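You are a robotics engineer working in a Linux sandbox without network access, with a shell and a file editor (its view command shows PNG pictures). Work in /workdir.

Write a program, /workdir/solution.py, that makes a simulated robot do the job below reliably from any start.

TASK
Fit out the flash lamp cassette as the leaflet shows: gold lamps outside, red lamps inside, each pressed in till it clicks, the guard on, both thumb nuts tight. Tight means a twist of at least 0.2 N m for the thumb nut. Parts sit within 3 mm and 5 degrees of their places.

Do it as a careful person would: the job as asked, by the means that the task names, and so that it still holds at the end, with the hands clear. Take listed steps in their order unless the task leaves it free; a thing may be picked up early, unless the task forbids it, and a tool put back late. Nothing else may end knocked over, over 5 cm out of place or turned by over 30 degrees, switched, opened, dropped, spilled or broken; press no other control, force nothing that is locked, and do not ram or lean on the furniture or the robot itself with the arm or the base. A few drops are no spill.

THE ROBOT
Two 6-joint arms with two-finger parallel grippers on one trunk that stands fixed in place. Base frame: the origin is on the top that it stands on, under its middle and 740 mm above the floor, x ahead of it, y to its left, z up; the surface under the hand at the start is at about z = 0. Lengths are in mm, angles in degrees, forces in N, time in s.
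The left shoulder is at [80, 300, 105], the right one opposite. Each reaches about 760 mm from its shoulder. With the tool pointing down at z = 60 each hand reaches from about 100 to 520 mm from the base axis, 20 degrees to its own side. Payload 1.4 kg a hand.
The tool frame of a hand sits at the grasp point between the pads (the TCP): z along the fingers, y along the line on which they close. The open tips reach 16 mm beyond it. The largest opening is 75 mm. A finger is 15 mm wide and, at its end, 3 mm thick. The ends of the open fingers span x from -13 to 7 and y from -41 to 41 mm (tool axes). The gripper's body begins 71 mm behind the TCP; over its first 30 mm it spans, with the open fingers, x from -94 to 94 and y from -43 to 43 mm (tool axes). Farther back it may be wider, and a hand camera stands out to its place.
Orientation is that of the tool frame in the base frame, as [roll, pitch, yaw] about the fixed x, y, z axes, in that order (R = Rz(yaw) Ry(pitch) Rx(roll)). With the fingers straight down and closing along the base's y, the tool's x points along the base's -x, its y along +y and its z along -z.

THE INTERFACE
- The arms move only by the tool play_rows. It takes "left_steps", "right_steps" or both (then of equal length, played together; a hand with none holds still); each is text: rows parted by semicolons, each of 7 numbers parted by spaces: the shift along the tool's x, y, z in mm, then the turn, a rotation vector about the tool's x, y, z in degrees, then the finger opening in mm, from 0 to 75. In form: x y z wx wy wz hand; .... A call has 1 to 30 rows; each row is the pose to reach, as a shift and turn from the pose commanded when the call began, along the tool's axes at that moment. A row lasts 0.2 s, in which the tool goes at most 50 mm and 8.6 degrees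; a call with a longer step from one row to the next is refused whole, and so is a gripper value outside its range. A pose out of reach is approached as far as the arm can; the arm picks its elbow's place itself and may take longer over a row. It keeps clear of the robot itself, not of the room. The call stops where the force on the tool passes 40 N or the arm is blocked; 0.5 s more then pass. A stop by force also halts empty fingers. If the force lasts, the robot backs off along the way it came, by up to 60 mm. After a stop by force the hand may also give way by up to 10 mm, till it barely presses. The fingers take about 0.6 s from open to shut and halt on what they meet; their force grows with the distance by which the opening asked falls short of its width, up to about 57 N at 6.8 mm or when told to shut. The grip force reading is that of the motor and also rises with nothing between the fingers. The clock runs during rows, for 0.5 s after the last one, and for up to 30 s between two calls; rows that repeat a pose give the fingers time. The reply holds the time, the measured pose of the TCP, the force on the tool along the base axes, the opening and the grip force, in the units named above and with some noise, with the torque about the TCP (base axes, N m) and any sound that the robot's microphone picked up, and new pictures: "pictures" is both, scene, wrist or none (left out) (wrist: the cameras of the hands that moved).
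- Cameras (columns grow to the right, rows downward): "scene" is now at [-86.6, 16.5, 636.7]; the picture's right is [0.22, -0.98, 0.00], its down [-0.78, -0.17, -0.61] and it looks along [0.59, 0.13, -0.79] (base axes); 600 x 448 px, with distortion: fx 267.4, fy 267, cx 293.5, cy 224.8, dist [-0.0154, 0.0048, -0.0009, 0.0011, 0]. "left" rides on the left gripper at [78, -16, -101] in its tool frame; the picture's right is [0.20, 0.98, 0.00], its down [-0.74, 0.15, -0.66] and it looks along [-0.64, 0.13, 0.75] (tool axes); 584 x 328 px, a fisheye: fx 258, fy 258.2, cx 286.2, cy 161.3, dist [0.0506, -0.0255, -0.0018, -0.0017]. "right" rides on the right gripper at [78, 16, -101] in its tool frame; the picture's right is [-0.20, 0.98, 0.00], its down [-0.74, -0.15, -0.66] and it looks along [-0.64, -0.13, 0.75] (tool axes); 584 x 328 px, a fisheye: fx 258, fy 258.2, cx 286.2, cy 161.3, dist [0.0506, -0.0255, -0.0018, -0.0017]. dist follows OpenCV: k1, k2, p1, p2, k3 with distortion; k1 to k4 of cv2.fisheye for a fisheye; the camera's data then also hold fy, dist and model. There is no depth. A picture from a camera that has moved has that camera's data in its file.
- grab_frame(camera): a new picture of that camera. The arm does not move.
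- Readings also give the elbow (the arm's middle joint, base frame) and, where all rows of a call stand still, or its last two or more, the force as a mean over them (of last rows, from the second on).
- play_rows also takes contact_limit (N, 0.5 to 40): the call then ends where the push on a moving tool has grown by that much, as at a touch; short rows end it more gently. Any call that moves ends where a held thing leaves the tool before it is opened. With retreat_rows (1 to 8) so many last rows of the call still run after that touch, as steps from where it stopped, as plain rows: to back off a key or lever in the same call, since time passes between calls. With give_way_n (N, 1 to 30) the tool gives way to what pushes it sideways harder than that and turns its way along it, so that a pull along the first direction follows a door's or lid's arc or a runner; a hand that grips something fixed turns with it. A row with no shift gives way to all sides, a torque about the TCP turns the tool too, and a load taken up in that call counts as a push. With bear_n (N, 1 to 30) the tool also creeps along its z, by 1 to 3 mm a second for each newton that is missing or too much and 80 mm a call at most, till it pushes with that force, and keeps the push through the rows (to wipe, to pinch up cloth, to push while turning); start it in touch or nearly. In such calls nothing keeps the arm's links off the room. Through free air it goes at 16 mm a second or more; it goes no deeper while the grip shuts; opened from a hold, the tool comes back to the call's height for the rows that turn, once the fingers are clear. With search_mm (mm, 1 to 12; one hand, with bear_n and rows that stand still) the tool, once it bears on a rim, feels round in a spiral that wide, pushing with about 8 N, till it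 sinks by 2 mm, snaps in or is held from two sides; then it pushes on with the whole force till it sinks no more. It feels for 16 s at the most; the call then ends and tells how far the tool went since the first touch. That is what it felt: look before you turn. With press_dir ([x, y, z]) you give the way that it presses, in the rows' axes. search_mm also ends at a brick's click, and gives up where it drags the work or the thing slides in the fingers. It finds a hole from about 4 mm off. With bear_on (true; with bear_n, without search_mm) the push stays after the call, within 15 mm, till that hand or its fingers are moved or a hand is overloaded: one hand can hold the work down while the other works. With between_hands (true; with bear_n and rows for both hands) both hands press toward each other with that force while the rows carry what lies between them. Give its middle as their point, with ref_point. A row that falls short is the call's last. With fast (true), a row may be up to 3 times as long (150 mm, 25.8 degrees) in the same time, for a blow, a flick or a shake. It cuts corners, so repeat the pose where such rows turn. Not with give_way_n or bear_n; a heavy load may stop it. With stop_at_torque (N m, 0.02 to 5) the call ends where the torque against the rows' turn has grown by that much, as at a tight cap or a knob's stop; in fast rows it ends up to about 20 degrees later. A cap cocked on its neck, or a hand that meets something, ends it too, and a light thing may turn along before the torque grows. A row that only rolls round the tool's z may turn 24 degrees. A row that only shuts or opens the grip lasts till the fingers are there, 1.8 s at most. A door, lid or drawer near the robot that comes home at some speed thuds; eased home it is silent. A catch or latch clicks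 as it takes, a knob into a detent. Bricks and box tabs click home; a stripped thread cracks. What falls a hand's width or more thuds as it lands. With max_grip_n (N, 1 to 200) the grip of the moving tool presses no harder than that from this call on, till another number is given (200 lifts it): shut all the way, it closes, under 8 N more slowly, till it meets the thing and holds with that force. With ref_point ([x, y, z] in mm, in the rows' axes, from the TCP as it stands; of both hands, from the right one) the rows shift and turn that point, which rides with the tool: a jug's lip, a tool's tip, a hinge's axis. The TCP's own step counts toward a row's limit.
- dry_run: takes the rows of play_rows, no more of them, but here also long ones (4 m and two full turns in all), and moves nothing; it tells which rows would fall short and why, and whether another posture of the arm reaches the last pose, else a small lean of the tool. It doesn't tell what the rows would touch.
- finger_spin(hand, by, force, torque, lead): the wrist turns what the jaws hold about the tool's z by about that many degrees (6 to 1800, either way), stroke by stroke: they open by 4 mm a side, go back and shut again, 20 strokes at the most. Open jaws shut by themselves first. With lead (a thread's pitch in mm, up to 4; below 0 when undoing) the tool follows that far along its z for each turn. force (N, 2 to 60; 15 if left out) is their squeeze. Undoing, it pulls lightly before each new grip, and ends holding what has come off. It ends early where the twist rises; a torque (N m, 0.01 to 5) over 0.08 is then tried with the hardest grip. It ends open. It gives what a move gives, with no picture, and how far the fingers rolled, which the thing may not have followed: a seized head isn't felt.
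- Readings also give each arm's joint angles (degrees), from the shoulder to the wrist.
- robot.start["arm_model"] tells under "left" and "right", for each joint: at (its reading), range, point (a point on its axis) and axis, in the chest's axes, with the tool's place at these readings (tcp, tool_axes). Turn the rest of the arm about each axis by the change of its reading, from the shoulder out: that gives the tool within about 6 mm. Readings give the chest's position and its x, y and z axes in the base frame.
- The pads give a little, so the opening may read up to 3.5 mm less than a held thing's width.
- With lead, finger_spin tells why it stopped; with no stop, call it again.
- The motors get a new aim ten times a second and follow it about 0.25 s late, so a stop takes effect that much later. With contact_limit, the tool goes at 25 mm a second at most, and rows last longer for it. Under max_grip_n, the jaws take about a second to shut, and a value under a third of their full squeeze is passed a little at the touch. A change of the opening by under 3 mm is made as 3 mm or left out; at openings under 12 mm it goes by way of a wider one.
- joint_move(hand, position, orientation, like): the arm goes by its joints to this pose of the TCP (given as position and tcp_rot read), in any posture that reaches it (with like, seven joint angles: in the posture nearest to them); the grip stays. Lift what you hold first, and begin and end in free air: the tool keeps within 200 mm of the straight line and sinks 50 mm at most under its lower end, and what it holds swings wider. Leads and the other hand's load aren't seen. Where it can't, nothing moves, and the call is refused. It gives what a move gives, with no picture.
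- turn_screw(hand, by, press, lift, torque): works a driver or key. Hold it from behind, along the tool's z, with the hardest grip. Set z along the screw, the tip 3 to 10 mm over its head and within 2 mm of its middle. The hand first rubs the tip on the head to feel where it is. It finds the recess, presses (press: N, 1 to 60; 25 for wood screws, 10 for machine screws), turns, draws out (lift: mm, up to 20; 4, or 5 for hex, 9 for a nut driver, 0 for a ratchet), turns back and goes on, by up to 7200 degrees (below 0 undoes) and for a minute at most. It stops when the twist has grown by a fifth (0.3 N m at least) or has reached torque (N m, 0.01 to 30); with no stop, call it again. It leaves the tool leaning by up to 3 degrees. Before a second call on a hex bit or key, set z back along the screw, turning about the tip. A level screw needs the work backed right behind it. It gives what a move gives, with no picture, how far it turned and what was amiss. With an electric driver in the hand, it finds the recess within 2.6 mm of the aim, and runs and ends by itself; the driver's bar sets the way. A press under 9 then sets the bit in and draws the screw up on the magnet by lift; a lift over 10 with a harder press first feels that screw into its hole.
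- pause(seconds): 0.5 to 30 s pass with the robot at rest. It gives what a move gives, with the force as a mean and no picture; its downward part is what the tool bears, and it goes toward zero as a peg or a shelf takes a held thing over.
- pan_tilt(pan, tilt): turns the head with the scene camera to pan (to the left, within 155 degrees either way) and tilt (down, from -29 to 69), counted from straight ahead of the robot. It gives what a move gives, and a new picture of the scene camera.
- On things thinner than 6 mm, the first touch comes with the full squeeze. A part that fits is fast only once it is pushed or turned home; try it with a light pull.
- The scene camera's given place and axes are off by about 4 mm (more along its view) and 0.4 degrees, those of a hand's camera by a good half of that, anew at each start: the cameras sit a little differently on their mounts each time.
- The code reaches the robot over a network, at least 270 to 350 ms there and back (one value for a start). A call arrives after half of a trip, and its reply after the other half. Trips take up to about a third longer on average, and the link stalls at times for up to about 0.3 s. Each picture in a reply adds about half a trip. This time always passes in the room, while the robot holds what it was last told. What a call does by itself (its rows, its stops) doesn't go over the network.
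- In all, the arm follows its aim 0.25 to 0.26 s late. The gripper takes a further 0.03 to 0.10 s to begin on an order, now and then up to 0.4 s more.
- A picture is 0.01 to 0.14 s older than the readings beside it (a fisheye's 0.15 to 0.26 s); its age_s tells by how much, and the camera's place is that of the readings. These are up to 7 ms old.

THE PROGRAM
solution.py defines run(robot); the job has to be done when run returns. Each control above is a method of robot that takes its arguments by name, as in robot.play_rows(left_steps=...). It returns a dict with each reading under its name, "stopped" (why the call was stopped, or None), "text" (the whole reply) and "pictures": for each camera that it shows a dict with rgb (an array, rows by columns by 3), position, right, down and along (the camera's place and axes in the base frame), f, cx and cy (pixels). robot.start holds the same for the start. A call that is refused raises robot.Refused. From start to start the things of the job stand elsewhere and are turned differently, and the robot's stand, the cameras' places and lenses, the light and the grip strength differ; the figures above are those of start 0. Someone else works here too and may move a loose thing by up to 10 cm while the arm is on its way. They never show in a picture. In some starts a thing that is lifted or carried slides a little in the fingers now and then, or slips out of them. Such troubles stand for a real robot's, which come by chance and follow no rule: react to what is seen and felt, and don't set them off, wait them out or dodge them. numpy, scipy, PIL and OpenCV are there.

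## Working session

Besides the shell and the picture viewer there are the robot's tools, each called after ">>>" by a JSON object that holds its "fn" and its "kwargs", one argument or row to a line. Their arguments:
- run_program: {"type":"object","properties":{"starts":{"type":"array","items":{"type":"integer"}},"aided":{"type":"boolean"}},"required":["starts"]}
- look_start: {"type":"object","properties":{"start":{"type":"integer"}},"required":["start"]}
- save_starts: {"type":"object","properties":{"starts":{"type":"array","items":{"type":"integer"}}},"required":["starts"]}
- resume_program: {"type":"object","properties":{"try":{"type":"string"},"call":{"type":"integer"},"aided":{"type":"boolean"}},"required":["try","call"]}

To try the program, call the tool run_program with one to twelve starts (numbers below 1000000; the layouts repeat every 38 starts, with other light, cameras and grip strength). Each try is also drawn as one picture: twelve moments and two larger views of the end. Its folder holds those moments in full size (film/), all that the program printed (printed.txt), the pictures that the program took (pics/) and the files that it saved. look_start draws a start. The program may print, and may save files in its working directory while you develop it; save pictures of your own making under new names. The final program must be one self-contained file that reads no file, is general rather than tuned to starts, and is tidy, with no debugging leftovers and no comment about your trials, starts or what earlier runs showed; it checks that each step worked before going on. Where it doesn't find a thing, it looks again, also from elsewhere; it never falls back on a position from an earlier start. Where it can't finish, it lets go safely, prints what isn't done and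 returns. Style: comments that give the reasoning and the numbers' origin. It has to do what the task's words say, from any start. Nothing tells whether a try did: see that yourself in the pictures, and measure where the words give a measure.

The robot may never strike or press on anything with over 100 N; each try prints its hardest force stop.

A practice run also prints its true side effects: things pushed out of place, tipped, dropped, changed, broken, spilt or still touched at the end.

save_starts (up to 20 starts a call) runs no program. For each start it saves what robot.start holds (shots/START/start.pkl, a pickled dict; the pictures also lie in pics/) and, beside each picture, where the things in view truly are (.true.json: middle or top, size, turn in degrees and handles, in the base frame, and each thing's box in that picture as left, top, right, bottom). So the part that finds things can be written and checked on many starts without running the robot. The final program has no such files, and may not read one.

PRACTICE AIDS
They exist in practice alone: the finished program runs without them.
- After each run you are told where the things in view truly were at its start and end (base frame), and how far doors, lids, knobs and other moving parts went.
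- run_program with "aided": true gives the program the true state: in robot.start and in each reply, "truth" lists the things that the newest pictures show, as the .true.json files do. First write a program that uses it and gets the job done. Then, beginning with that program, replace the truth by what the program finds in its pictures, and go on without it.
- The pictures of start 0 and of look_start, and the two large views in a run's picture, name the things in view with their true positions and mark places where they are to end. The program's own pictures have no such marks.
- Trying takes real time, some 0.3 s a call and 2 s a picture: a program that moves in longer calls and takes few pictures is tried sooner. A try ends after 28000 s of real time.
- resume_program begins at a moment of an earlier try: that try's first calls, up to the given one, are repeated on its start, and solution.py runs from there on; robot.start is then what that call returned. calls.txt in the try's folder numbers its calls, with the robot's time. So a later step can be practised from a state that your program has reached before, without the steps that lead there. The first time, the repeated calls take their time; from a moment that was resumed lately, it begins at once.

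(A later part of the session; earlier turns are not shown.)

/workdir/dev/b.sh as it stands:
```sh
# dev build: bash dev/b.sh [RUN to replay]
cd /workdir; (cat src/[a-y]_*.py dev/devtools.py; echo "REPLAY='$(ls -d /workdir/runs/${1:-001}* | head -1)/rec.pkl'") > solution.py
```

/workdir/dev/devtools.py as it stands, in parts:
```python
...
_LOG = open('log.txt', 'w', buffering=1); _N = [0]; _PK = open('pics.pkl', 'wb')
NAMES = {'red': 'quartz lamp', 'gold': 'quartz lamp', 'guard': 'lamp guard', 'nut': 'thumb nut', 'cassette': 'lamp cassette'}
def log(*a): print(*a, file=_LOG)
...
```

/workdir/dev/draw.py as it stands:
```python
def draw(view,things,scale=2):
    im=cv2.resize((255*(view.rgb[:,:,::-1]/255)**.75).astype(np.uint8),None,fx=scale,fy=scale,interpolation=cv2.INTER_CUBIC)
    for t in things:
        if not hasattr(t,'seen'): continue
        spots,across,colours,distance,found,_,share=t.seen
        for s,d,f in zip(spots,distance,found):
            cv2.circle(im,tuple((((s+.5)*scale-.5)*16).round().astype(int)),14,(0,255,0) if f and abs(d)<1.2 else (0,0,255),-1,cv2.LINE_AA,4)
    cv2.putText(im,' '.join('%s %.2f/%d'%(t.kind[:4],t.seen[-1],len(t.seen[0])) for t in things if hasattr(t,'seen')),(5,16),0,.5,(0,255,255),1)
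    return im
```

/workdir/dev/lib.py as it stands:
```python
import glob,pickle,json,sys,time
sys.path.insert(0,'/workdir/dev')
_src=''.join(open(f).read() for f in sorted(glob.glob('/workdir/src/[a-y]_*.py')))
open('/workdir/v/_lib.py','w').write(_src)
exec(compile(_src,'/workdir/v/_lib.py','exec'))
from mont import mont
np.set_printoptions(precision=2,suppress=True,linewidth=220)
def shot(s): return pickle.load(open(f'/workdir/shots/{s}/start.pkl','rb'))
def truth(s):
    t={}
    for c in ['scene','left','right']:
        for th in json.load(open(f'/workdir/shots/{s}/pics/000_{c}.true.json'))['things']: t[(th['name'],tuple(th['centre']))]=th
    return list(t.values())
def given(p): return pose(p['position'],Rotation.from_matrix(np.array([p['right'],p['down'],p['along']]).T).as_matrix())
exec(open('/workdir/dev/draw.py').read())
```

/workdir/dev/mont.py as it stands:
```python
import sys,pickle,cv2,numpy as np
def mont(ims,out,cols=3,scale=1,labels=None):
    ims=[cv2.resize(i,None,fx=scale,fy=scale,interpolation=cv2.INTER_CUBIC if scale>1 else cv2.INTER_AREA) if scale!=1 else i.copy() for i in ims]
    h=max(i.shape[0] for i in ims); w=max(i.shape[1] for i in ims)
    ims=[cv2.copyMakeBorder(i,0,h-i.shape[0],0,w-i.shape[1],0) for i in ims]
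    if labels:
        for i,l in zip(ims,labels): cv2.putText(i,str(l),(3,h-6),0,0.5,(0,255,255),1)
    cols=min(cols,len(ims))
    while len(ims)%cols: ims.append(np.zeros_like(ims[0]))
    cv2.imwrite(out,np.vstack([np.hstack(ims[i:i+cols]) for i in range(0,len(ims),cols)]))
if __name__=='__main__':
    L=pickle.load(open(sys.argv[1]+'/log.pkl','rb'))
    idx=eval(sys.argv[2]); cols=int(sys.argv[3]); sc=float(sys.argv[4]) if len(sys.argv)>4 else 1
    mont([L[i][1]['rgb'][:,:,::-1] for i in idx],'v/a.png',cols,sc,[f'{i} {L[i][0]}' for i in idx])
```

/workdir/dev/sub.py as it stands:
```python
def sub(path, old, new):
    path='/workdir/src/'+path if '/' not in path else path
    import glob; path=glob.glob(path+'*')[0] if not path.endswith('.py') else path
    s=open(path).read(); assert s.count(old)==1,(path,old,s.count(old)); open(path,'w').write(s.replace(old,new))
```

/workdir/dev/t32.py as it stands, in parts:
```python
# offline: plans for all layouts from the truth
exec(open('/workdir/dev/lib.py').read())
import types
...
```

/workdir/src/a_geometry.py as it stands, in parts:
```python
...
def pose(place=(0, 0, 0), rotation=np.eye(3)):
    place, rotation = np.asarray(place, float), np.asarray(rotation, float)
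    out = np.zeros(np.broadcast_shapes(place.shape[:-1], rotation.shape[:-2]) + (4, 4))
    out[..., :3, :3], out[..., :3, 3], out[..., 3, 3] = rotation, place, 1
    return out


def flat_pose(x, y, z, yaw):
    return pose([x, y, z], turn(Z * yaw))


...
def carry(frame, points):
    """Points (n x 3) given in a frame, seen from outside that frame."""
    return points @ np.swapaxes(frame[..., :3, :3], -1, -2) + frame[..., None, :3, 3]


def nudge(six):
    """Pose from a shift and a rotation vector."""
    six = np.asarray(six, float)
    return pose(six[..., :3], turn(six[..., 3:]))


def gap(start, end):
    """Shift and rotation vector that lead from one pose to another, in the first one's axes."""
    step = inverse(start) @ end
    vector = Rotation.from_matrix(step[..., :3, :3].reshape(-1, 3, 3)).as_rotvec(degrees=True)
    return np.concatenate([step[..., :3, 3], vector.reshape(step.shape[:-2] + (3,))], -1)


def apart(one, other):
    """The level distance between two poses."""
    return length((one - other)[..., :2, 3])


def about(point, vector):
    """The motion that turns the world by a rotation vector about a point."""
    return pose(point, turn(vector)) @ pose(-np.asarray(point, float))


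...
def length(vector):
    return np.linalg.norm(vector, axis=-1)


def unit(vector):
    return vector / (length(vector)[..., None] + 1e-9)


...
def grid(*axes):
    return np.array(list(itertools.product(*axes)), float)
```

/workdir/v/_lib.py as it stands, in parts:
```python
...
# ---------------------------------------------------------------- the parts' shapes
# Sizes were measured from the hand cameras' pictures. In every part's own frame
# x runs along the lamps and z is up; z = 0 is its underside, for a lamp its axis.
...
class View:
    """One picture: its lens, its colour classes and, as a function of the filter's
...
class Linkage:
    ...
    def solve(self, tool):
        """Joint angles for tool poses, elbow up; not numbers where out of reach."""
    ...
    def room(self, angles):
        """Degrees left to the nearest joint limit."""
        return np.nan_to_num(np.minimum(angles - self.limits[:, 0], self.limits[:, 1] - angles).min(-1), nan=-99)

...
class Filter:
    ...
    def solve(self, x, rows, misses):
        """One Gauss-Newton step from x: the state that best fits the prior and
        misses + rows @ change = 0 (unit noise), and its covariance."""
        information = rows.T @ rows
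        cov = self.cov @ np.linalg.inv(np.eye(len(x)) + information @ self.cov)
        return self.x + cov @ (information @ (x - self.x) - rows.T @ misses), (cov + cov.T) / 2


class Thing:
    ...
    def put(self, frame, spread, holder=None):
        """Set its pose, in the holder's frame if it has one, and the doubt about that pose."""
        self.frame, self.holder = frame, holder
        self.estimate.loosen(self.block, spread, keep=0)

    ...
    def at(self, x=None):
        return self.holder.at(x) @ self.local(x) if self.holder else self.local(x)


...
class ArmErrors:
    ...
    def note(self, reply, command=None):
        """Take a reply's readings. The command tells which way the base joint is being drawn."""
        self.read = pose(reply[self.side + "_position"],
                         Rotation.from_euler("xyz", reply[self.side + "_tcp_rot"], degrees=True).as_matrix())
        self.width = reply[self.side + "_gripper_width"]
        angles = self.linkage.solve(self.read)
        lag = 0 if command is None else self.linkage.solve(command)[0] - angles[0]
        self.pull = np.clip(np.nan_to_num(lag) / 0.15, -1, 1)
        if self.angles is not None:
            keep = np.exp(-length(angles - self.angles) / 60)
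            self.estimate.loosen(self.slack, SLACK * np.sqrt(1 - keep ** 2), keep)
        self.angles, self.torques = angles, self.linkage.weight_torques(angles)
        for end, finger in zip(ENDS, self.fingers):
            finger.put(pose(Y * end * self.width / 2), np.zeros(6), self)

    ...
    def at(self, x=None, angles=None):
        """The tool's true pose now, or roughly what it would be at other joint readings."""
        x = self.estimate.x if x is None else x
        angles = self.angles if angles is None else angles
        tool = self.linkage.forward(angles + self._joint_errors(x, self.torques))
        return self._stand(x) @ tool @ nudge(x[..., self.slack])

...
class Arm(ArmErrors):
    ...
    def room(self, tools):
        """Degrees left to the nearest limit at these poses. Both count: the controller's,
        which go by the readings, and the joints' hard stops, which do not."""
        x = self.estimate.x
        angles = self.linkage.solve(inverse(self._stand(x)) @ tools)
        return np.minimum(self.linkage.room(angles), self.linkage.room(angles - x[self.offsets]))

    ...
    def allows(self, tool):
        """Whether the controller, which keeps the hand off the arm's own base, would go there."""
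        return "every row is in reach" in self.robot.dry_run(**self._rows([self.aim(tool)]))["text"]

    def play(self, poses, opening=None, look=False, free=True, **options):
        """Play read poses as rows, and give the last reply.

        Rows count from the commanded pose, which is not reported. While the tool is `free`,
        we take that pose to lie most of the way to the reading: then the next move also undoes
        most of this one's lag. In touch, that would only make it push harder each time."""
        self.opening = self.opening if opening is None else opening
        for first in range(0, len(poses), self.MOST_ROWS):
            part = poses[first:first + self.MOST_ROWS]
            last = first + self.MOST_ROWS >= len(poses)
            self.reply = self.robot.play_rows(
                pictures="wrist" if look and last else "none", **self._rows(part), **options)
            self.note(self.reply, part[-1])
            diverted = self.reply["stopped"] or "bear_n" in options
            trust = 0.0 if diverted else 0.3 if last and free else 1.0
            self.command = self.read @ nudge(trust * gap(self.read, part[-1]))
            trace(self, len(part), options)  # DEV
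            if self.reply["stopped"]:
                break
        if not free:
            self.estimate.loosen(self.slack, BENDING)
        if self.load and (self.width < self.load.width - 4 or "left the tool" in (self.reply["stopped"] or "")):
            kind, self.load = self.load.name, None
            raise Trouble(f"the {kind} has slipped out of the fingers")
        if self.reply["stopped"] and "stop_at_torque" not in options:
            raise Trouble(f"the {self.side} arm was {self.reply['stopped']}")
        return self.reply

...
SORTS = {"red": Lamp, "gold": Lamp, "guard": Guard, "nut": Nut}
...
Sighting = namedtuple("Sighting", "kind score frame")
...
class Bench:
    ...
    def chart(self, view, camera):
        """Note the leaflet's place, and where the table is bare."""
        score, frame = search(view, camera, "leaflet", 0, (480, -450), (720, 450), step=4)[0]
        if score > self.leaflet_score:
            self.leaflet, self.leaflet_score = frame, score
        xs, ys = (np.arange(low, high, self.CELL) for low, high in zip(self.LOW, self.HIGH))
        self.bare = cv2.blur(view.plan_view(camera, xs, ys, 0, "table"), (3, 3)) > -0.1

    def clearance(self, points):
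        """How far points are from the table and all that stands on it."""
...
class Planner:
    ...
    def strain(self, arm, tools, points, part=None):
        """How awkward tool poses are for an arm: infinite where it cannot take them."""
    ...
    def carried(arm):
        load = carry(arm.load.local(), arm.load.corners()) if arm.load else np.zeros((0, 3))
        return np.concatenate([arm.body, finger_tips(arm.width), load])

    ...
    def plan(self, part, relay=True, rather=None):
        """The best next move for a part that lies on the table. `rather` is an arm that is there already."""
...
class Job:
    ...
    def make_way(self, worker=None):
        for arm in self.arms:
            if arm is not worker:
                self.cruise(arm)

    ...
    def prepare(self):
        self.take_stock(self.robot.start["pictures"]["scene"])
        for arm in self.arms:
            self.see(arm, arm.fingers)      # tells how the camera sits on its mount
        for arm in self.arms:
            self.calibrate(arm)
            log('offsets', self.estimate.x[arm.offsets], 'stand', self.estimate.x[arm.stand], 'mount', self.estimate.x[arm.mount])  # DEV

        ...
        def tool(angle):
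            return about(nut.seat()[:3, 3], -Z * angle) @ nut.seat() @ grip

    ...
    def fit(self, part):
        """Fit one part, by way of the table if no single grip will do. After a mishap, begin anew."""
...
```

```bash
cd /workdir; cat > dev/fake2.py <<'E'
# kinematic stand-in with stubbed vision: checks logic, reach and clearances on all layouts
import os; os.chdir('/workdir/v')
exec(open('/workdir/dev/lib.py').read()); exec(open('/workdir/dev/devtools.py').read())
R=Rotation
class Fake:
    class Refused(Exception): pass
    def __init__(s,n):
        s.start=shot(n); s.st=dict(s.start); s.st['stopped']=None; s.st['text']='every row is in reach'; s.n=0; s.turned=0; s.pics=0; s.worst=(99,); s.room=(99,)
    def play_rows(s,pictures='none',**k):
        s.st['stopped']=None; s.st['heard']='snap' if k.get('bear_n',0)>=15 else None; s.pics+=pictures!='none'
        for side in ('left','right'):
            if side+'_steps' in k:
                rows=np.array([[float(v) for v in r.split()] for r in k[side+'_steps'].split(';')]); assert len(rows)<=30 and np.isfinite(rows).all()
                P=nudge(np.r_[np.zeros((1,6)),rows[:,:6]]); d=gap(P[:-1],P[1:]); m=3 if k.get('fast') else 1
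                assert length(d[:,:3]).max()<=50*m and length(d[:,3:]).max()<=8.6*m,(d,k)
                T=pose(s.st[side+'_position'],R.from_euler('xyz',s.st[side+'_tcp_rot'],degrees=True).as_matrix())@P
                arm=s.job.arms[side=='right']; room=arm.linkage.room(arm.linkage.solve(T[1:])).min(); s.room=min(s.room,(round(room),s.st['time']))
                cl=s.job.bench.clearance(carry(T,arm.body)).min(); s.worst=min(s.worst,(round(cl),round(s.st['time'])))
                if 'stop_at_torque' in k:
                    s.turned+=length(d[:,3:]).sum()
                    if s.turned>2200: s.st['stopped']='torque'; T=T[:3]
                T=T[-1]; s.st[side+'_position']=list(T[:3,3]); s.st[side+'_tcp_rot']=list(R.from_matrix(T[:3,:3]).as_euler('xyz',degrees=True))
                s.st[side+'_gripper_width']=rows[-1,6] or s.part.width
                s.st[side+'_torque']=[0,0,.5 if s.turned>2200 else .05]
                s.st['time']+=len(rows)*.2+.9
        s.n+=1; return dict(s.st)
    def __getattr__(s,n): return lambda **k: dict(s.st)
EXTRA={10:[(110,430)],21:[(110,430)],28:[(110,430)]}
for n in map(int,sys.argv[1:]) if sys.argv[1:] else range(38):
    f=Fake(n); job=f.job=Job(f); B=job.bench; T=truth(n); t0=time.time(); W=[]
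    p=f.start['pictures']['scene']; C=given(p); B.chart(View(p,lambda x:C,None),C); k=0
    pts=np.dstack([B.LOW+B.CELL*np.moveaxis(np.indices(B.bare.shape),0,-1),np.full(B.bare.shape,10)]); B.bare[:]=(pts[...,0]>110)&(pts[...,0]<600)
    for t in T:
        if t['name']=='lamp cassette': B.cassette.put(flat_pose(*t['centre'][:2],0,t['yaw']),np.zeros(6))
        if t['name']=='leaflet': B.leaflet=flat_pose(*t['centre'][:2],0,t['yaw']+180)@pose([0,96,0])
        kind={'quartz lamp':'lamp','lamp guard':'guard','thumb nut':'nut'}.get(t['name'])
        if kind=='lamp': kind=['red','gold'][k%2]; k+=1
        if kind: W.append(Sighting(kind,1,flat_pose(*t['centre'][:2],SORTS[kind].level,t['yaw'])))
    for e in EXTRA.get(n,[]): W.append(Sighting('nut',1,flat_pose(*e,0,0)))
    def stock(p): B.loose=list(W)
    job.take_stock=stock; job.see=lambda arm,things:things; job.find=lambda *a,**k:True
    g,l=job.grip,job.lay_down
    def grip(part,plan):
        W.remove(min(W,key=lambda w:apart(w.frame,plan.source))) if 0 else W.pop(int(np.argmin([apart(w.frame,plan.source) for w in W]))); return g(part,plan)
    def lay(part,arm,tool): l(part,arm,tool); W.append(Sighting(part.kind,1,part.at()))
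    job.grip,job.lay_down=grip,lay
    try:
        job.prepare()
        for part in job.parts: f.part=part; f.turned=0; job.fit(part)
        job.make_way(); res='ok'
    except Trouble as e: res=str(e)
    print(n,res,'calls',f.n,'time %.0f'%f.st['time'],'pics',f.pics,'clear',f.worst,'room',f.room,'cpu %.0f'%(time.time()-t0),flush=True)
E
python3 dev/fake2.py 2>&1 | tail -50
```

```text
0 ok calls 197 time 638 pics 92 clear (8, 504) room (7, 0.0) cpu 2
1 ok calls 184 time 607 pics 89 clear (21, 196) room (5, 37.50000000000001) cpu 1
2 ok calls 200 time 640 pics 97 clear (23, 334) room (6, 53.1) cpu 2
3 ok calls 197 time 652 pics 92 clear (14, 479) room (3, 475.20000000000005) cpu 2
4 ok calls 185 time 602 pics 89 clear (22, 334) room (5, 482.20000000000005) cpu 1
5 ok calls 189 time 621 pics 91 clear (15, 471) room (1, 470.7000000000001) cpu 2
6 ok calls 216 time 689 pics 105 clear (21, 356) room (5, 3.1) cpu 2
7 ok calls 214 time 688 pics 95 clear (5, 505) room (5, 498.3000000000002) cpu 3
8 ok calls 185 time 613 pics 89 clear (17, 479) room (6, 89.40000000000002) cpu 1
9 ok calls 184 time 610 pics 89 clear (18, 12) room (7, 0.0) cpu 1
10 ok calls 200 time 640 pics 97 clear (12, 186) room (6, 25.400000000000002) cpu 1
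11 ok calls 186 time 610 pics 90 clear (16, 56) room (4, 486.1000000000001) cpu 1
12 ok calls 184 time 598 pics 89 clear (21, 467) room (6, 24.8) cpu 1
13 ok calls 216 time 686 pics 105 clear (24, 334) room (4, 237.70000000000007) cpu 2
14 ok calls 184 time 609 pics 89 clear (22, 294) room (5, 21.700000000000003) cpu 1
15 ok calls 184 time 594 pics 89 clear (22, 460) room (4, 476.1000000000001) cpu 1
16 ok calls 201 time 665 pics 92 clear (5, 253) room (3, 474.8000000000002) cpu 2
17 ok calls 184 time 606 pics 89 clear (15, 196) room (6, 191.60000000000008) cpu 1
18 ok calls 199 time 644 pics 93 clear (16, 508) room (5, 362.09999999999997) cpu 2
19 ok calls 184 time 600 pics 89 clear (24, 469) room (6, 24.600000000000005) cpu 1
20 ok calls 208 time 677 pics 96 clear (12, 473) room (5, 469.10000000000014) cpu 2
21 ok calls 184 time 603 pics 89 clear (25, 326) room (5, 479.6000000000001) cpu 1
22 ok calls 184 time 609 pics 89 clear (24, 476) room (5, 25.2) cpu 1
23 ok calls 212 time 682 pics 99 clear (12, 502) room (4, 170.40000000000003) cpu 3
24 ok calls 213 time 679 pics 100 clear (25, 167) room (4, 89.00000000000003) cpu 3
25 ok calls 197 time 640 pics 92 clear (16, 3) room (7, 0.0) cpu 3
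26 ok calls 184 time 606 pics 89 clear (13, 3) room (5, 330.5999999999999) cpu 2
27 ok calls 222 time 704 pics 100 clear (11, 277) room (5, 500.0000000000001) cpu 4
28 ok calls 210 time 679 pics 97 clear (18, 505) room (5, 535.8999999999999) cpu 3
29 ok calls 200 time 644 pics 97 clear (23, 511) room (6, 135.30000000000004) cpu 2
30 ok calls 198 time 645 pics 96 clear (25, 476) room (5, 255.8000000000001) cpu 2
31 ok calls 184 time 599 pics 89 clear (21, 461) room (7, 0.0) cpu 1
32 the right arm has no room near a pose that it needs calls 60 time 187 pics 30 clear (28, 47) room (5, 29.7) cpu 0
33 the right arm has no room near a pose that it needs calls 77 time 238 pics 38 clear (27, 169) room (6, 91.40000000000002) cpu 1
34 ok calls 210 time 664 pics 102 clear (21, 493) room (5, 12.1) cpu 2
35 ok calls 185 time 612 pics 89 clear (16, 475) room (5, 29.3) cpu 2
36 ok calls 184 time 597 pics 89 clear (21, 337) room (6, 21.1) cpu 2
37 ok calls 184 time 597 pics 89 clear (24, 459) room (6, 147.40000000000006) cpu 1
```

```bash
cd /workdir; python3 - <<'E'
import sys; sys.path.insert(0,'/workdir/dev'); from sub import sub
sub('j_','''        """The pose nearest to this one that the arm takes with ease: drawn in or out, and leaned."""
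        out = unit((tool[:3, 3] - arm.linkage.foot) * (1, 1, 0))
        draws, leans = grid(range(-120, 400, 10), range(-20, 50, 4)).T
        tools = pose(np.outer(-draws, out)) @ about(tool[:3, 3], np.outer(leans, np.cross(out, Z))) @ tool
        cost = np.hypot(draws, 3 * leans) + 25 * self.strain(arm, tools, self.carried(arm))''','''        """The pose nearest to this one that the arm takes with ease: drawn in or out, leaned and turned."""
        place = tool[:3, 3]
        out = unit((place - arm.linkage.foot) * (1, 1, 0))
        draws, leans, yaws = grid(range(-120, 400, 10), range(-20, 50, 4), (-25, -10, 0, 10, 25)).T
        tools = (pose(np.outer(-draws, out)) @ about(place, np.outer(leans, np.cross(out, Z)))
                 @ about(place, np.outer(yaws, Z)) @ tool)
        cost = np.sqrt(draws ** 2 + 9 * leans ** 2 + 9 * yaws ** 2) + 25 * self.strain(arm, tools, self.carried(arm))''')
E
python3 dev/fake2.py 32 33 5 7 16 2>&1 | tail; bash dev/b.sh
```

```text
32 ok calls 194 time 627 pics 94 clear (20, 245) room (4, 484.3) cpu 2
33 ok calls 184 time 598 pics 89 clear (27, 169) room (3, 241.60000000000008) cpu 2
5 ok calls 188 time 618 pics 91 clear (15, 471) room (1, 471.1000000000001) cpu 2
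7 ok calls 214 time 688 pics 95 clear (5, 505) room (5, 498.3000000000002) cpu 4
16 ok calls 201 time 665 pics 92 clear (5, 253) room (3, 474.8000000000002) cpu 3
ls: cannot access '/workdir/runs/001*': No such file or directory
```

>>> {"fn": "run_program", "kwargs": {
  "starts": [2,0],
  "aided": true
}}

```text
start 2: the program ran to its end; ended at 491 s after 184 calls; force stops 0; side effects: none; picture: runs/017_start2/film.png
truly, at the start (base frame, mm): lamp cassette middle [421.0, 67.0, 27.0], turned -90.0 degrees; lamp guard middle [300.0, 484.0, 10.0], turned -74.0 degrees; quartz lamp middle [337.0, -203.0, 9.0], turned -89.0 degrees; quartz lamp middle [189.0, -125.0, 9.0], turned 91.0 degrees; quartz lamp middle [391.0, -221.0, 9.0], turned -87.0 degrees; quartz lamp middle [558.0, -302.0, 9.0], turned 112.0 degrees; quartz lamp middle [472.0, -220.0, 9.0], turned 94.0 degrees; thumb nut middle [253.0, 172.0, 9.0], turned 168.0 degrees; thumb nut middle [307.0, 264.0, 9.0], turned -12.0 degrees; leaflet middle [703.0, 189.0, 133.0], turned -92.0 degrees; terminal block middle [718.0, -450.0, 12.0], turned 91.0 degrees; parts bin middle [719.0, -460.0, 38.0], turned -86.0 degrees
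truly, at the end (base frame, mm): lamp cassette middle [573.0, -278.0, 36.0], turned 112.0 degrees; lamp guard middle [300.0, 484.0, 10.0], turned -74.0 degrees; quartz lamp middle [335.0, -205.0, 9.0], turned -88.0 degrees; quartz lamp middle [189.0, -125.0, 9.0], turned 91.0 degrees; quartz lamp middle [573.0, -278.0, 33.0], turned 112.0 degrees; quartz lamp middle [538.0, -293.0, 35.0], turned 112.0 degrees; quartz lamp middle [470.0, -254.0, 9.0], turned 102.0 degrees; thumb nut middle [253.0, 172.0, 9.0], turned 168.0 degrees; thumb nut middle [307.0, 264.0, 9.0], turned -12.0 degrees
Trying again: the red lamp has not clicked in.
Stopped: no red lamp was found within reach. Not fitted: red lamp, red lamp, gold lamp, gold lamp, guard, thumb nut, thumb nut.

start 0: the program ran to its end; ended at 90 s after 33 calls; force stops 0; side effects: none; picture: runs/017_start0/film.png
truly, at the start (base frame, mm): lamp cassette middle [381.0, 232.0, 27.0], turned -83.0 degrees; lamp guard middle [195.0, 559.0, 10.0], turned 97.0 degrees; quartz lamp middle [164.0, -115.0, 9.0], turned -73.0 degrees; quartz lamp middle [306.0, -58.0, 9.0], turned -70.0 degrees; quartz lamp middle [397.0, -138.0, 9.0], turned -95.0 degrees; quartz lamp middle [661.0, -139.0, 9.0], turned -156.0 degrees; quartz lamp middle [460.0, -100.0, 9.0], turned -84.0 degrees; thumb nut middle [161.0, 306.0, 9.0], turned 121.0 degrees; thumb nut middle [553.0, 338.0, 9.0], turned -149.0 degrees; terminal block middle [666.0, -358.0, 12.0], turned 98.0 degrees; leaflet middle [697.0, 173.0, 133.0], turned -92.0 degrees; terminal block middle [718.0, -350.0, 12.0], turned 91.0 degrees; parts bin middle [719.0, -360.0, 38.0], turned -86.0 degrees; terminal block middle [770.0, -366.0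, 12.0], turned 97.0 degrees
truly, at the end (base frame, mm): lamp cassette middle [381.0, 232.0, 27.0], turned -83.0 degrees; lamp guard middle [195.0, 559.0, 10.0], turned 97.0 degrees; quartz lamp middle [164.0, -115.0, 9.0], turned -73.0 degrees; quartz lamp middle [306.0, -58.0, 9.0], turned -70.0 degrees; quartz lamp middle [397.0, -138.0, 9.0], turned -95.0 degrees; quartz lamp middle [661.0, -139.0, 9.0], turned -156.0 degrees; quartz lamp middle [460.0, -100.0, 9.0], turned -84.0 degrees; thumb nut middle [161.0, 306.0, 9.0], turned 121.0 degrees; thumb nut middle [553.0, 338.0, 9.0], turned -149.0 degrees
Stopped: the left arm was stopped in row 2 (left hand): the arm was blocked (arm near the other arm); the commanded pose is now the measured one. Not fitted: red lamp, red lamp, red lamp, gold lamp, gold lamp, guard, thumb nut, thumb nut.
```

```bash
cd /workdir; cut -c1-230 runs/017_start2/log.txt | head -150
```

```text
stock: cassette 0.80 [429.  68.] leaflet 0.83 [612. 178.]
   gold 1.00 348,-209 gold 0.90 486,-227 nut 1.00 258,172 nut 1.00 312,265 red 1.00 195,-128 red 0.91 402,-230 red 0.59 573,-311
  pic 000 see fing 1.00/38 fing 1.00/37 | 
  pic 001 see fing 1.00/37 fing 1.00/38 | 
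  [   4.6] r 11 [230.9 -54.3 131.5] F [1.8 2.2 0.8] w 75.1 g 0 tw 0.02   
  [   8.6] l 16 [352.9 115.9 200.4] F [-0.1 -0.4  1.3] w 75.1 g 0 tw 0.02   
find cassette [np.float64(0.62), np.float64(0.57), np.float64(0.57), np.float64(0.56)]
  pic 002 find cass 0.90/299 | cass true [421  67  27]/-90/0 err [ 1.7  2.3 -0. ]
  [  14.3] l 18 [372.2 101.1 149.7] F [ 1.9 -0.8  1.5] w 75.1 g 0 tw 0.00   
  pic 003 see cass 0.87/240 | cass true [421  67  27]/-90/0 err [ 0.2  3.3 -0. ]
  [  20.2] l 24 [370.  103.1 129.4] F [-0.3 -0.2 -0.4] w 75.1 g 0 tw -0.02   
  pic 004 see cass 0.88/387 | cass true [421  67  27]/-90/0 err [-0.3  3.9 -0. ]
offsets [-0.5  0.9 -0.8  4.3  1.9 -2.1] stand [ 8.3 -0.7  0.5  0.2 -0.   0. ] mount [ 0.   1.2  1.5 -0.1  0.   0.2]
  [  24.2] l 15 [223.1 536.8 134.4] F [1.6 2.6 1.4] w 75.1 g 0 tw -0.01   
  [  28.1] r 15 [357.7   5.9 199.7] F [-0.2 -1.3 -1.4] w 75.1 g 0 tw 0.01   
find cassette [np.float64(0.68), np.float64(0.61), np.float64(0.61), np.float64(0.51)]
  pic 005 find cass 0.90/284 | cass true [421  67  27]/-90/0 err [ 1.   4.6 -0. ]
  [  33.8] r 18 [374.   20.3 150.9] F [ 0.3 -0.6 -0.6] w 75.1 g 0 tw 0.02   
  pic 006 see cass 0.84/361 | cass true [421  67  27]/-90/0 err [-0.6  3.8  0. ]
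  [  39.7] r 24 [378.5  28.2 130.1] F [ 0.8  1.1 -0.1] w 75.1 g 0 tw -0.02   
  pic 007 see cass 0.77/168 | cass true [421  67  27]/-90/0 err [-1.2  4.3 -0. ]
offsets [ 1.3 -0.7  0.4 -2.   1.2  1.2] stand [-0.1 -1.4  0.1 -0.1 -0.4  0. ] mount [-1.1 -0.3  0.4  0.   0.  -0.2]
  [  42.5] r  9 [231.1 -47.9 133.5] F [2.  1.2 1.1] w 75.1 g 0 tw 0.01   
stock: cassette 0.42 [429.  68.] leaflet 0.83 [612. 178.]
   gold 0.75 345,-209 gold 0.74 486,-227 guard 0.81 312,493 guard 0.63 336,499 nut 0.98 258,172 nut 0.98 312,268 nut 0.81 390,514 red 1.00 195,-128 red 0.53 402,-236
  [  49.7] l 22 [333.   79.2 108.6] F [ 0.2 -0.8 -0.1] w 75.1 g 0 tw 0.06   
find red [np.float64(0.91)]
  pic 008 find red 0.81/94 | red true [ 189 -125    9]/91/0 err [ 1.2 -2.3  0. ]
PLAN red left home cost 0.0 {'_pitch': 10.0, '_roll': 0.0, '_back': 42.0} [ 190.2 -127.3] -> [419.6  71.6] 0.0
  [  51.6] l 18 [349.1  70.5  94.1] F [-1.3  0.4 -1. ] w 30.3 g 0 tw -0.00   
  pic 009 see red 0.81/98 | red true [ 189 -125    9]/91/0 err [ 1.2 -2.3  0. ]
  [  52.8] l 19 [349.   70.5  94.2] F [-2.4  0.7 -0.2] w 30.3 g 0 tw -0.00   
  [  54.4] l  3 [349.1  70.4  93.9] F [-0.5  0.4 -0. ] w 0.0 g 39 tw 0.00   
  [  56.2] l  3 [349.5  70.2  94.6] F [-1.8  1.8 -1. ] w 30.0 g 0 tw 0.00   
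  [  60.0] l 15 [406.4 279.9 205.8] F [-4.  -0.  -3.7] w 30.0 g 0 tw 0.01   
  [  61.8] l  5 [405.4 344.7 230.3] F [ 0.6 -0.7  0.2] w 30.0 g 0 tw 0.01   
  [  64.6] l 15 [343.7  63.8 154.5] F [-2.7  4.3 -2.4] w 74.7 g 0 tw 0.02   
find red [np.float64(0.92)]
  pic 010 find red 0.91/89 | red true [ 189 -125    9]/91/0 err [ 1.4 -3.1  0. ]
PLAN red left home cost 0.0 {'_pitch': 10.0, '_roll': 0.0, '_back': 42.0} [ 190.4 -128.1] -> [419.4  71.5] 0.0
  [  66.5] l 18 [361.   48.9 138.9] F [ 4.5 -3.5  2.1] w 30.0 g 0 tw 0.04   
  pic 011 see red 0.91/82 | red true [ 189 -125    9]/91/0 err [ 1.2 -2.2  0. ]
  [  67.8] l 20 [361.1  48.  138.6] F [ 1.6 -1.2  0.7] w 30.0 g 0 tw 0.01   
  [  69.3] l  3 [360.8  48.6 139. ] F [-1.1  1.2 -1. ] w 0.0 g 41 tw 0.00   
  [  71.1] l  3 [360.8  48.3 139. ] F [-2.1  1.7 -1.5] w 30.0 g 0 tw -0.04   
  [  73.5] l 16 [419.2 148.9 225. ] F [-4.1  0.9 -4.8] w 30.0 g 0 tw 0.00   
  [  75.1] l  4 [421.3 186.6 238.8] F [-0.5 -0.4 -0.7] w 30.0 g 0 tw -0.01   
  [  77.0] l 12 [345.7  56.4 181. ] F [ 2.8 -2.9  2.9] w 74.7 g 0 tw 0.01   
find red [np.float64(0.82)]
  pic 012 find red 0.93/74 | red true [ 189 -125    9]/91/0 err [ 2.7 -5.2  0. ]
PLAN red left home cost 0.0 {'_pitch': 10.0, '_roll': 0.0, '_back': 42.0} [ 191.7 -130.2] -> [419.7  70.8] 0.0
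  [  78.9] l 18 [357.5  25.4 159.6] F [-1.8  1.5 -0.2] w 30.3 g 0 tw 0.02   
  pic 013 see red 0.88/74 | red true [ 189 -125    9]/91/0 err [ 2.6 -4.5  0. ]
  [  80.1] l 20 [357.2  24.9 159.8] F [ 0.9 -1.   1. ] w 30.3 g 0 tw -0.00   
  [  81.7] l  3 [357.   25.2 159.6] F [-1.7  1.9 -1.4] w 0.0 g 38 tw -0.03   
  [  83.7] l  3 [357.1  24.9 159.7] F [0.3 0.1 0.5] w 30.0 g 0 tw -0.02   
  [  85.7] l 16 [408.8  86.  229.1] F [-3.8  1.9 -5.6] w 30.0 g 0 tw 0.00   
  [  87.4] l  4 [408.6 115.8 235.9] F [ 1.5 -1.3  1.5] w 30.0 g 0 tw -0.02   
  [  89.0] l 11 [352.3  42.6 193.3] F [ 2.8 -1.4  2. ] w 75.1 g 0 tw -0.05   
find red [np.float64(0.73)]
  pic 014 find red 0.94/64 | red true [ 189 -125    9]/91/0 err [ 3. -9.  0.]
PLAN red left home cost 0.0 {'_pitch': 10.0, '_roll': 0.0, '_back': 42.0} [ 192. -134.] -> [419.8  70.6] 0.0
  [  91.0] l 19 [352.7  -6.4 161.4] F [ 4.3 -3.9  3.1] w 30.0 g 0 tw 0.03   
  pic 015 see red 0.93/69 | red true [ 189 -125    9]/91/0 err [ 1.4 -8.2 -0. ]
  [  92.3] l 19 [354.2  -6.3 160.4] F [2.1 0.  2.1] w 30.0 g 0 tw 0.05   
  [  93.9] l  3 [352.9  -7.3 159.4] F [-0.5  1.1 -0.2] w 0.0 g 41 tw -0.04   
  [  95.7] l  3 [355.5  -6.5 159.5] F [ 1.3 -0.1  1.4] w 30.0 g 0 tw 0.05   
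  [  97.7] l 15 [412.7  44.6 231.9] F [-5.2  3.2 -7.3] w 30.0 g 0 tw -0.09   
  [  99.3] l  4 [413.4  73.2 239.3] F [ 1.8 -1.8  1.7] w 30.0 g 0 tw 0.03   
  [ 100.9] l 10 [355.3  19.1 198.5] F [-4.4  5.6 -5.3] w 74.7 g 0 tw -0.01   
find red [np.float64(0.61)]
  pic 016 find red 0.85/55 | red true [ 189 -125    9]/91/0 err [ 3.1 -8.1 -0. ]
PLAN red left home cost 0.0 {'_pitch': 10.0, '_roll': 0.0, '_back': 42.0} [ 192.1 -133.1] -> [420.2  70.7] 0.0
  [ 103.0] l 18 [358.3 -24.9 167.5] F [3.  1.6 2.6] w 30.0 g 0 tw 0.05   
  pic 017 see red 0.86/63 | red true [ 189 -125    9]/91/0 err [ 0.6 -9.   0. ]
  [ 104.2] l 19 [359.3 -24.5 167.2] F [3.1 1.  2.6] w 30.0 g 0 tw 0.02   
  [ 105.8] l  3 [353.8 -27.5 162.5] F [0.6 0.5 0.5] w 0.0 g 41 tw 0.00   
  [ 107.6] l  3 [361.7 -23.8 162.6] F [ 1.3  2.5 -0.3] w 29.6 g 0 tw 0.03   
  [ 109.6] l 15 [416.9  11.6 229.7] F [-5.7  5.1 -9.6] w 30.0 g 0 tw -0.14   
  [ 111.2] l  4 [416.4  38.4 240.2] F [ 4.4 -3.3  5. ] w 30.0 g 0 tw -0.06   
  [ 115.7] l 18 [217.1 542.6 141. ] F [2.1 2.6 1.4] w 30.0 g 0 tw -0.02   
  [ 118.7] r 11 [ 401.8 -323.2   97.8] F [-0.4  0.4  0.2] w 75.1 g 0 tw -0.03   
find red [np.float64(0.91)]
  pic 018 find red 0.95/125 | red true [ 391 -221    9]/-87/0 err [ 3.5  1.9 -0. ]
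PLAN red right home cost 0.0 {'_pitch': 15.0, '_roll': 0.0, '_back': 42.0} [ 394.5 -219.1] -> [420.7  70.9] 0.0
  [ 122.4] r 13 [ 397.7 -266.1   41.8] F [-0.5 -0.8 -0.2] w 30.3 g 0 tw 0.01   
  pic 019 see red 0.89/159 | red true [ 391 -221    9]/-87/0 err [3.6 2.6 0. ]
  [ 126.0] r 13 [ 399.2 -264.3   15.8] F [-1.9 -0.2  0.5] w 30.3 g 0 tw 0.02   
  [ 127.6] r  3 [ 398.9 -264.3   15.7] F [-1.1 -0.   1.1] w 10.7 g 54 tw -0.03   
  pic 020 see red 0.90/89 | red true [ 391 -221    9]/-87/0 err [ 4.5  3.  -1. ]
  [ 129.7] r  5 [ 397.8 -263.4   36.7] F [-0.6 -0.1 -2.1] w 10.7 g 54 tw 0.00   
  [ 131.5] r  5 [ 397.1 -264.2   92.7] F [-0.3 -0.3 -2.6] w 10.7 g 54 tw 0.02   
  [ 134.3] r 10 [420.2  23.4  96.2] F [-3.9 -2.9 -1.9] w 10.7 g 54 tw 0.03   
  pic 021 see cass 0.89/196 red 1.00/25 | cass true [421  67  27]/-90/0 err [-0.1  3.6 -0.1] red true [420  67  90]/-90/3 err [0.5 1.8 1.3]
  [ 138.0] r 13 [422.3  23.9  55.2] F [ 1.5  1.7 -1. ] w 10.7 g 54 tw 0.00   
  pic 022 see cass 0.78/370 red 0.97/29 | cass true [421  67  27]/-90/0 err [-0.   3.5 -0.1] red true [421  68  46]/-91/2 err [0.2 2.3 2. ]
over 26.0 [-0.2 -0.2 24.6 -0.2 -0.2 23.6] in hand [-0.2  0.3  0.2 -1.4  0.8  0.3]
  [ 141.5] r 12 [421.4  24.1  48.3] F [ 1.8  0.8 -0.6] w 10.7 g 54 tw 0.02   
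  pic 023 see cass 0.81/400 red 0.78/40 | cass true [421  67  27]/-90/0 err [ 0.1  3.5 -0.1] red true [420  69  40]/-91/2 err [0.1 2.5 1. ]
over 18.0 [ 1.   1.3 17.   1.   0.6 17.1] in hand [ 0.1  0.2  0.  -0.8  0.7  0.2]
  [ 145.1] r 12 [422.   24.4  52.8] F [-3.2 -0.3 -1.1] w 10.7 g 54 tw -0.01   
  pic 024 see cass 0.78/384 red 1.00/29 | cass true [421  67  27]/-90/0 err [ 0.   3.5 -0. ] red true [421  69  44]/-90/1 err [0.  2.1 1.5]
over 18.0 [ 0.6 -0.2 21.5  0.6  0.2 21.6] in hand [-0.   0.3 -0.  -0.1  0.8  0.3]
  [ 148.9] r 14 [422.   22.8  34.6] F [ 0.  -0.8  1.2] w 10.7 g 54 tw 0.06   
  pic 025 see cass 0.84/548 red 0.85/40 | cass true [421  67  27]/-90/0 err [ 0.   3.6 -0.1] red true [421  67  27]/-90/1 err [ 0.2  2.7 -0. ]
over -2.0 [-0.9  0.2  3.3 -0.9 -0.5  2.8] in hand [ 0.2 -0.  -0.4 -1.6  0.7 -0. ]
  [ 152.1] r 10 [421.2  23.4  32.9] F [3.  2.3 7.8] w 10.7 g 54 tw 0.11 {'bear_n': 10}  
  [ 154.9] r 10 [420.6  23.4  31.8] F [ 1.6  0.7 13.2] w 10.7 g 54 tw 0.09 {'bear_n': 15}  
  [ 157.7] r 10 [420.   23.5  30.6] F [-1.2 -1.7 18. ] w 10.7 g 54 tw 0.16 {'bear_n': 20}  snap
  [ 162.5] r 20 [421.3  22.5  31.8] F [-6.1 -5.2  7.1] w 10.7 g 54 tw 0.17 {'bear_n': 1}  
  pic 026 see cass 0.83/569 red 0.89/35 | cass true [421  67  27]/-90/0 err [ 0.   3.6 -0.1] red true [421  67  24]/-90/0 err [0.  3.6 1.4]
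clicked True [ 0.  -0.1  0.7  0.   0.1  2.2]
  [ 164.4] r  3 [422.   23.8  26.1] F [-4.3 -3.6  4.5] w 30.0 g 1 tw 0.05   
  [ 166.0] r  4 [423.3  25.3  27.9] F [-1.  -0.8 -0.6] w 30.0 g 0 tw 0.00   
  [ 167.8] r  5 [424.5  26.7  83.2] F [ 1.7  1.3 -1.1] w 30.0 g 0 tw -0.01   
DONE red lamp
  [ 170.3] r  8 [232.6 -48.2 134.4] F [1.4 1.3 1.2] w 30.0 g 0 tw 0.03   
stock: cassette 0.42 [429.  68.] leaflet 0.83 [612. 178.]
   gold 0.74 486,-227 gold 0.71 348,-209 guard 0.84 312,493 guard 0.64 336,499 nut 0.98 258,172 nut 0.98 312,268 red 1.00 195,-128
  [ 177.2] l 22 [332.3  77.6 112.4] F [-0.5 -0.3 -0.3] w 74.7 g 0 tw 0.04   
find red [np.float64(0.96)]
  pic 027 find red 0.79/94 | red true [ 189 -125    9]/91/0 err [ 3.3 -3.1  0. ]
PLAN red left home cost 0.0 {'_pitch': 10.0, '_roll': 0.0, '_back': 42.0} [ 192.3 -128.1] -> [459.   71.2] 0.0
  [ 179.0] l 18 [350.2  67.7  97.4] F [-1.3  0.6 -1.1] w 30.3 g 0 tw 0.02   
  pic 028 see red 0.82/99 | red true [ 189 -125    9]/91/0 err [ 2.6 -3.5  0. ]
  [ 180.3] l 19 [350.4  67.8  97.2] F [-1.4  0.9  0. ] w 30.3 g 0 tw -0.00   
  [ 181.9] l  3 [350.2  67.5  97.2] F [-1.3  1.1 -0.8] w 0.0 g 38 tw 0.01   
  [ 183.7] l  3 [351.1  67.2  97.7] F [-1.9  1.6 -1.3] w 30.0 g 0 tw -0.00   
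  [ 187.1] l 15 [415.8 267.1 208.3] F [-2.2 -0.3 -2.8] w 30.0 g 0 tw 0.02   
  [ 188.9] l  5 [427.6 333.4 231.4] F [-3.7 -0.8 -5. ] w 30.0 g 0 tw -0.02   
  [ 191.5] l 15 [336.6  58.5 159.9] F [-4.   2.5 -3. ] w 74.7 g 0 tw 0.04   
find red [np.float64(0.92)]
  pic 029 find red 0.89/91 | red true [ 189 -125    9]/91/0 err [ 4.1 -3.   0. ]
PLAN red left home cost 0.0 {'_pitch': 10.0, '_roll': 0.0, '_back': 42.0} [ 193.1 -128. ] -> [459.1  71.3] 0.0
  [ 193.4] l 18 [353.7  38.6 145.7] F [-0.4 -0.6  1.1] w 30.0 g 0 tw 0.02   
  pic 030 see red 0.86/79 | red true [ 189 -125    9]/91/0 err [ 3.8 -2.9  0. ]
  [ 194.6] l 19 [353.7  38.6 145.7] F [ 0.6  0.4 -0.3] w 30.0 g 0 tw -0.02   
  [ 196.2] l  3 [353.8  38.6 143.8] F [ 2.5 -2.2  1.6] w 0.0 g 42 tw -0.01   
  [ 198.0] l  3 [353.8  39.1 143.7] F [-0.9  0.8 -1.2] w 30.0 g 0 tw 0.00   
  [ 200.0] l 15 [399.2 104.8 206.2] F [ 3.  -2.4  0.7] w 30.0 g 0 tw 0.01   
  [ 201.6] l  4 [398.3 133.1 214.6] F [ 3.2 -1.6  2.6] w 30.0 g 0 tw 0.02   
  [ 203.2] l 10 [341.9  53.6 175. ] F [ 3.  -1.5  1.1] w 75.1 g 0 tw 0.02   
find red [np.float64(0.81)]
  pic 031 find red 0.95/75 | red true [ 189 -125    9]/91/0 err [ 5.8 -2.7  0.1]
PLAN red left home cost 0.0 {'_pitch': 10.0, '_roll': 0.0, '_back': 42.0} [ 194.8 -127.7] -> [459.1  71.2] 0.0
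  [ 205.1] l 18 [352.6  24.4 155.3] F [ 6.5 -4.2  3.5] w 30.0 g 0 tw -0.05   
  pic 032 see red 0.82/74 | red true [ 189 -125    9]/91/0 err [ 4.  -1.4  0. ]
  [ 206.3] l 19 [353.5  24.9 154.7] F [0.7 0.  0.9] w 30.0 g 0 tw 0.00   
  [ 208.0] l  3 [353.2  24.9 154.1] F [ 1.5 -1.3  1. ] w 0.0 g 42 tw 0.02   
  [ 209.7] l  3 [353.2  24.9 154.1] F [-0.5  0.4 -0.1] w 30.0 g 0 tw -0.02   
```

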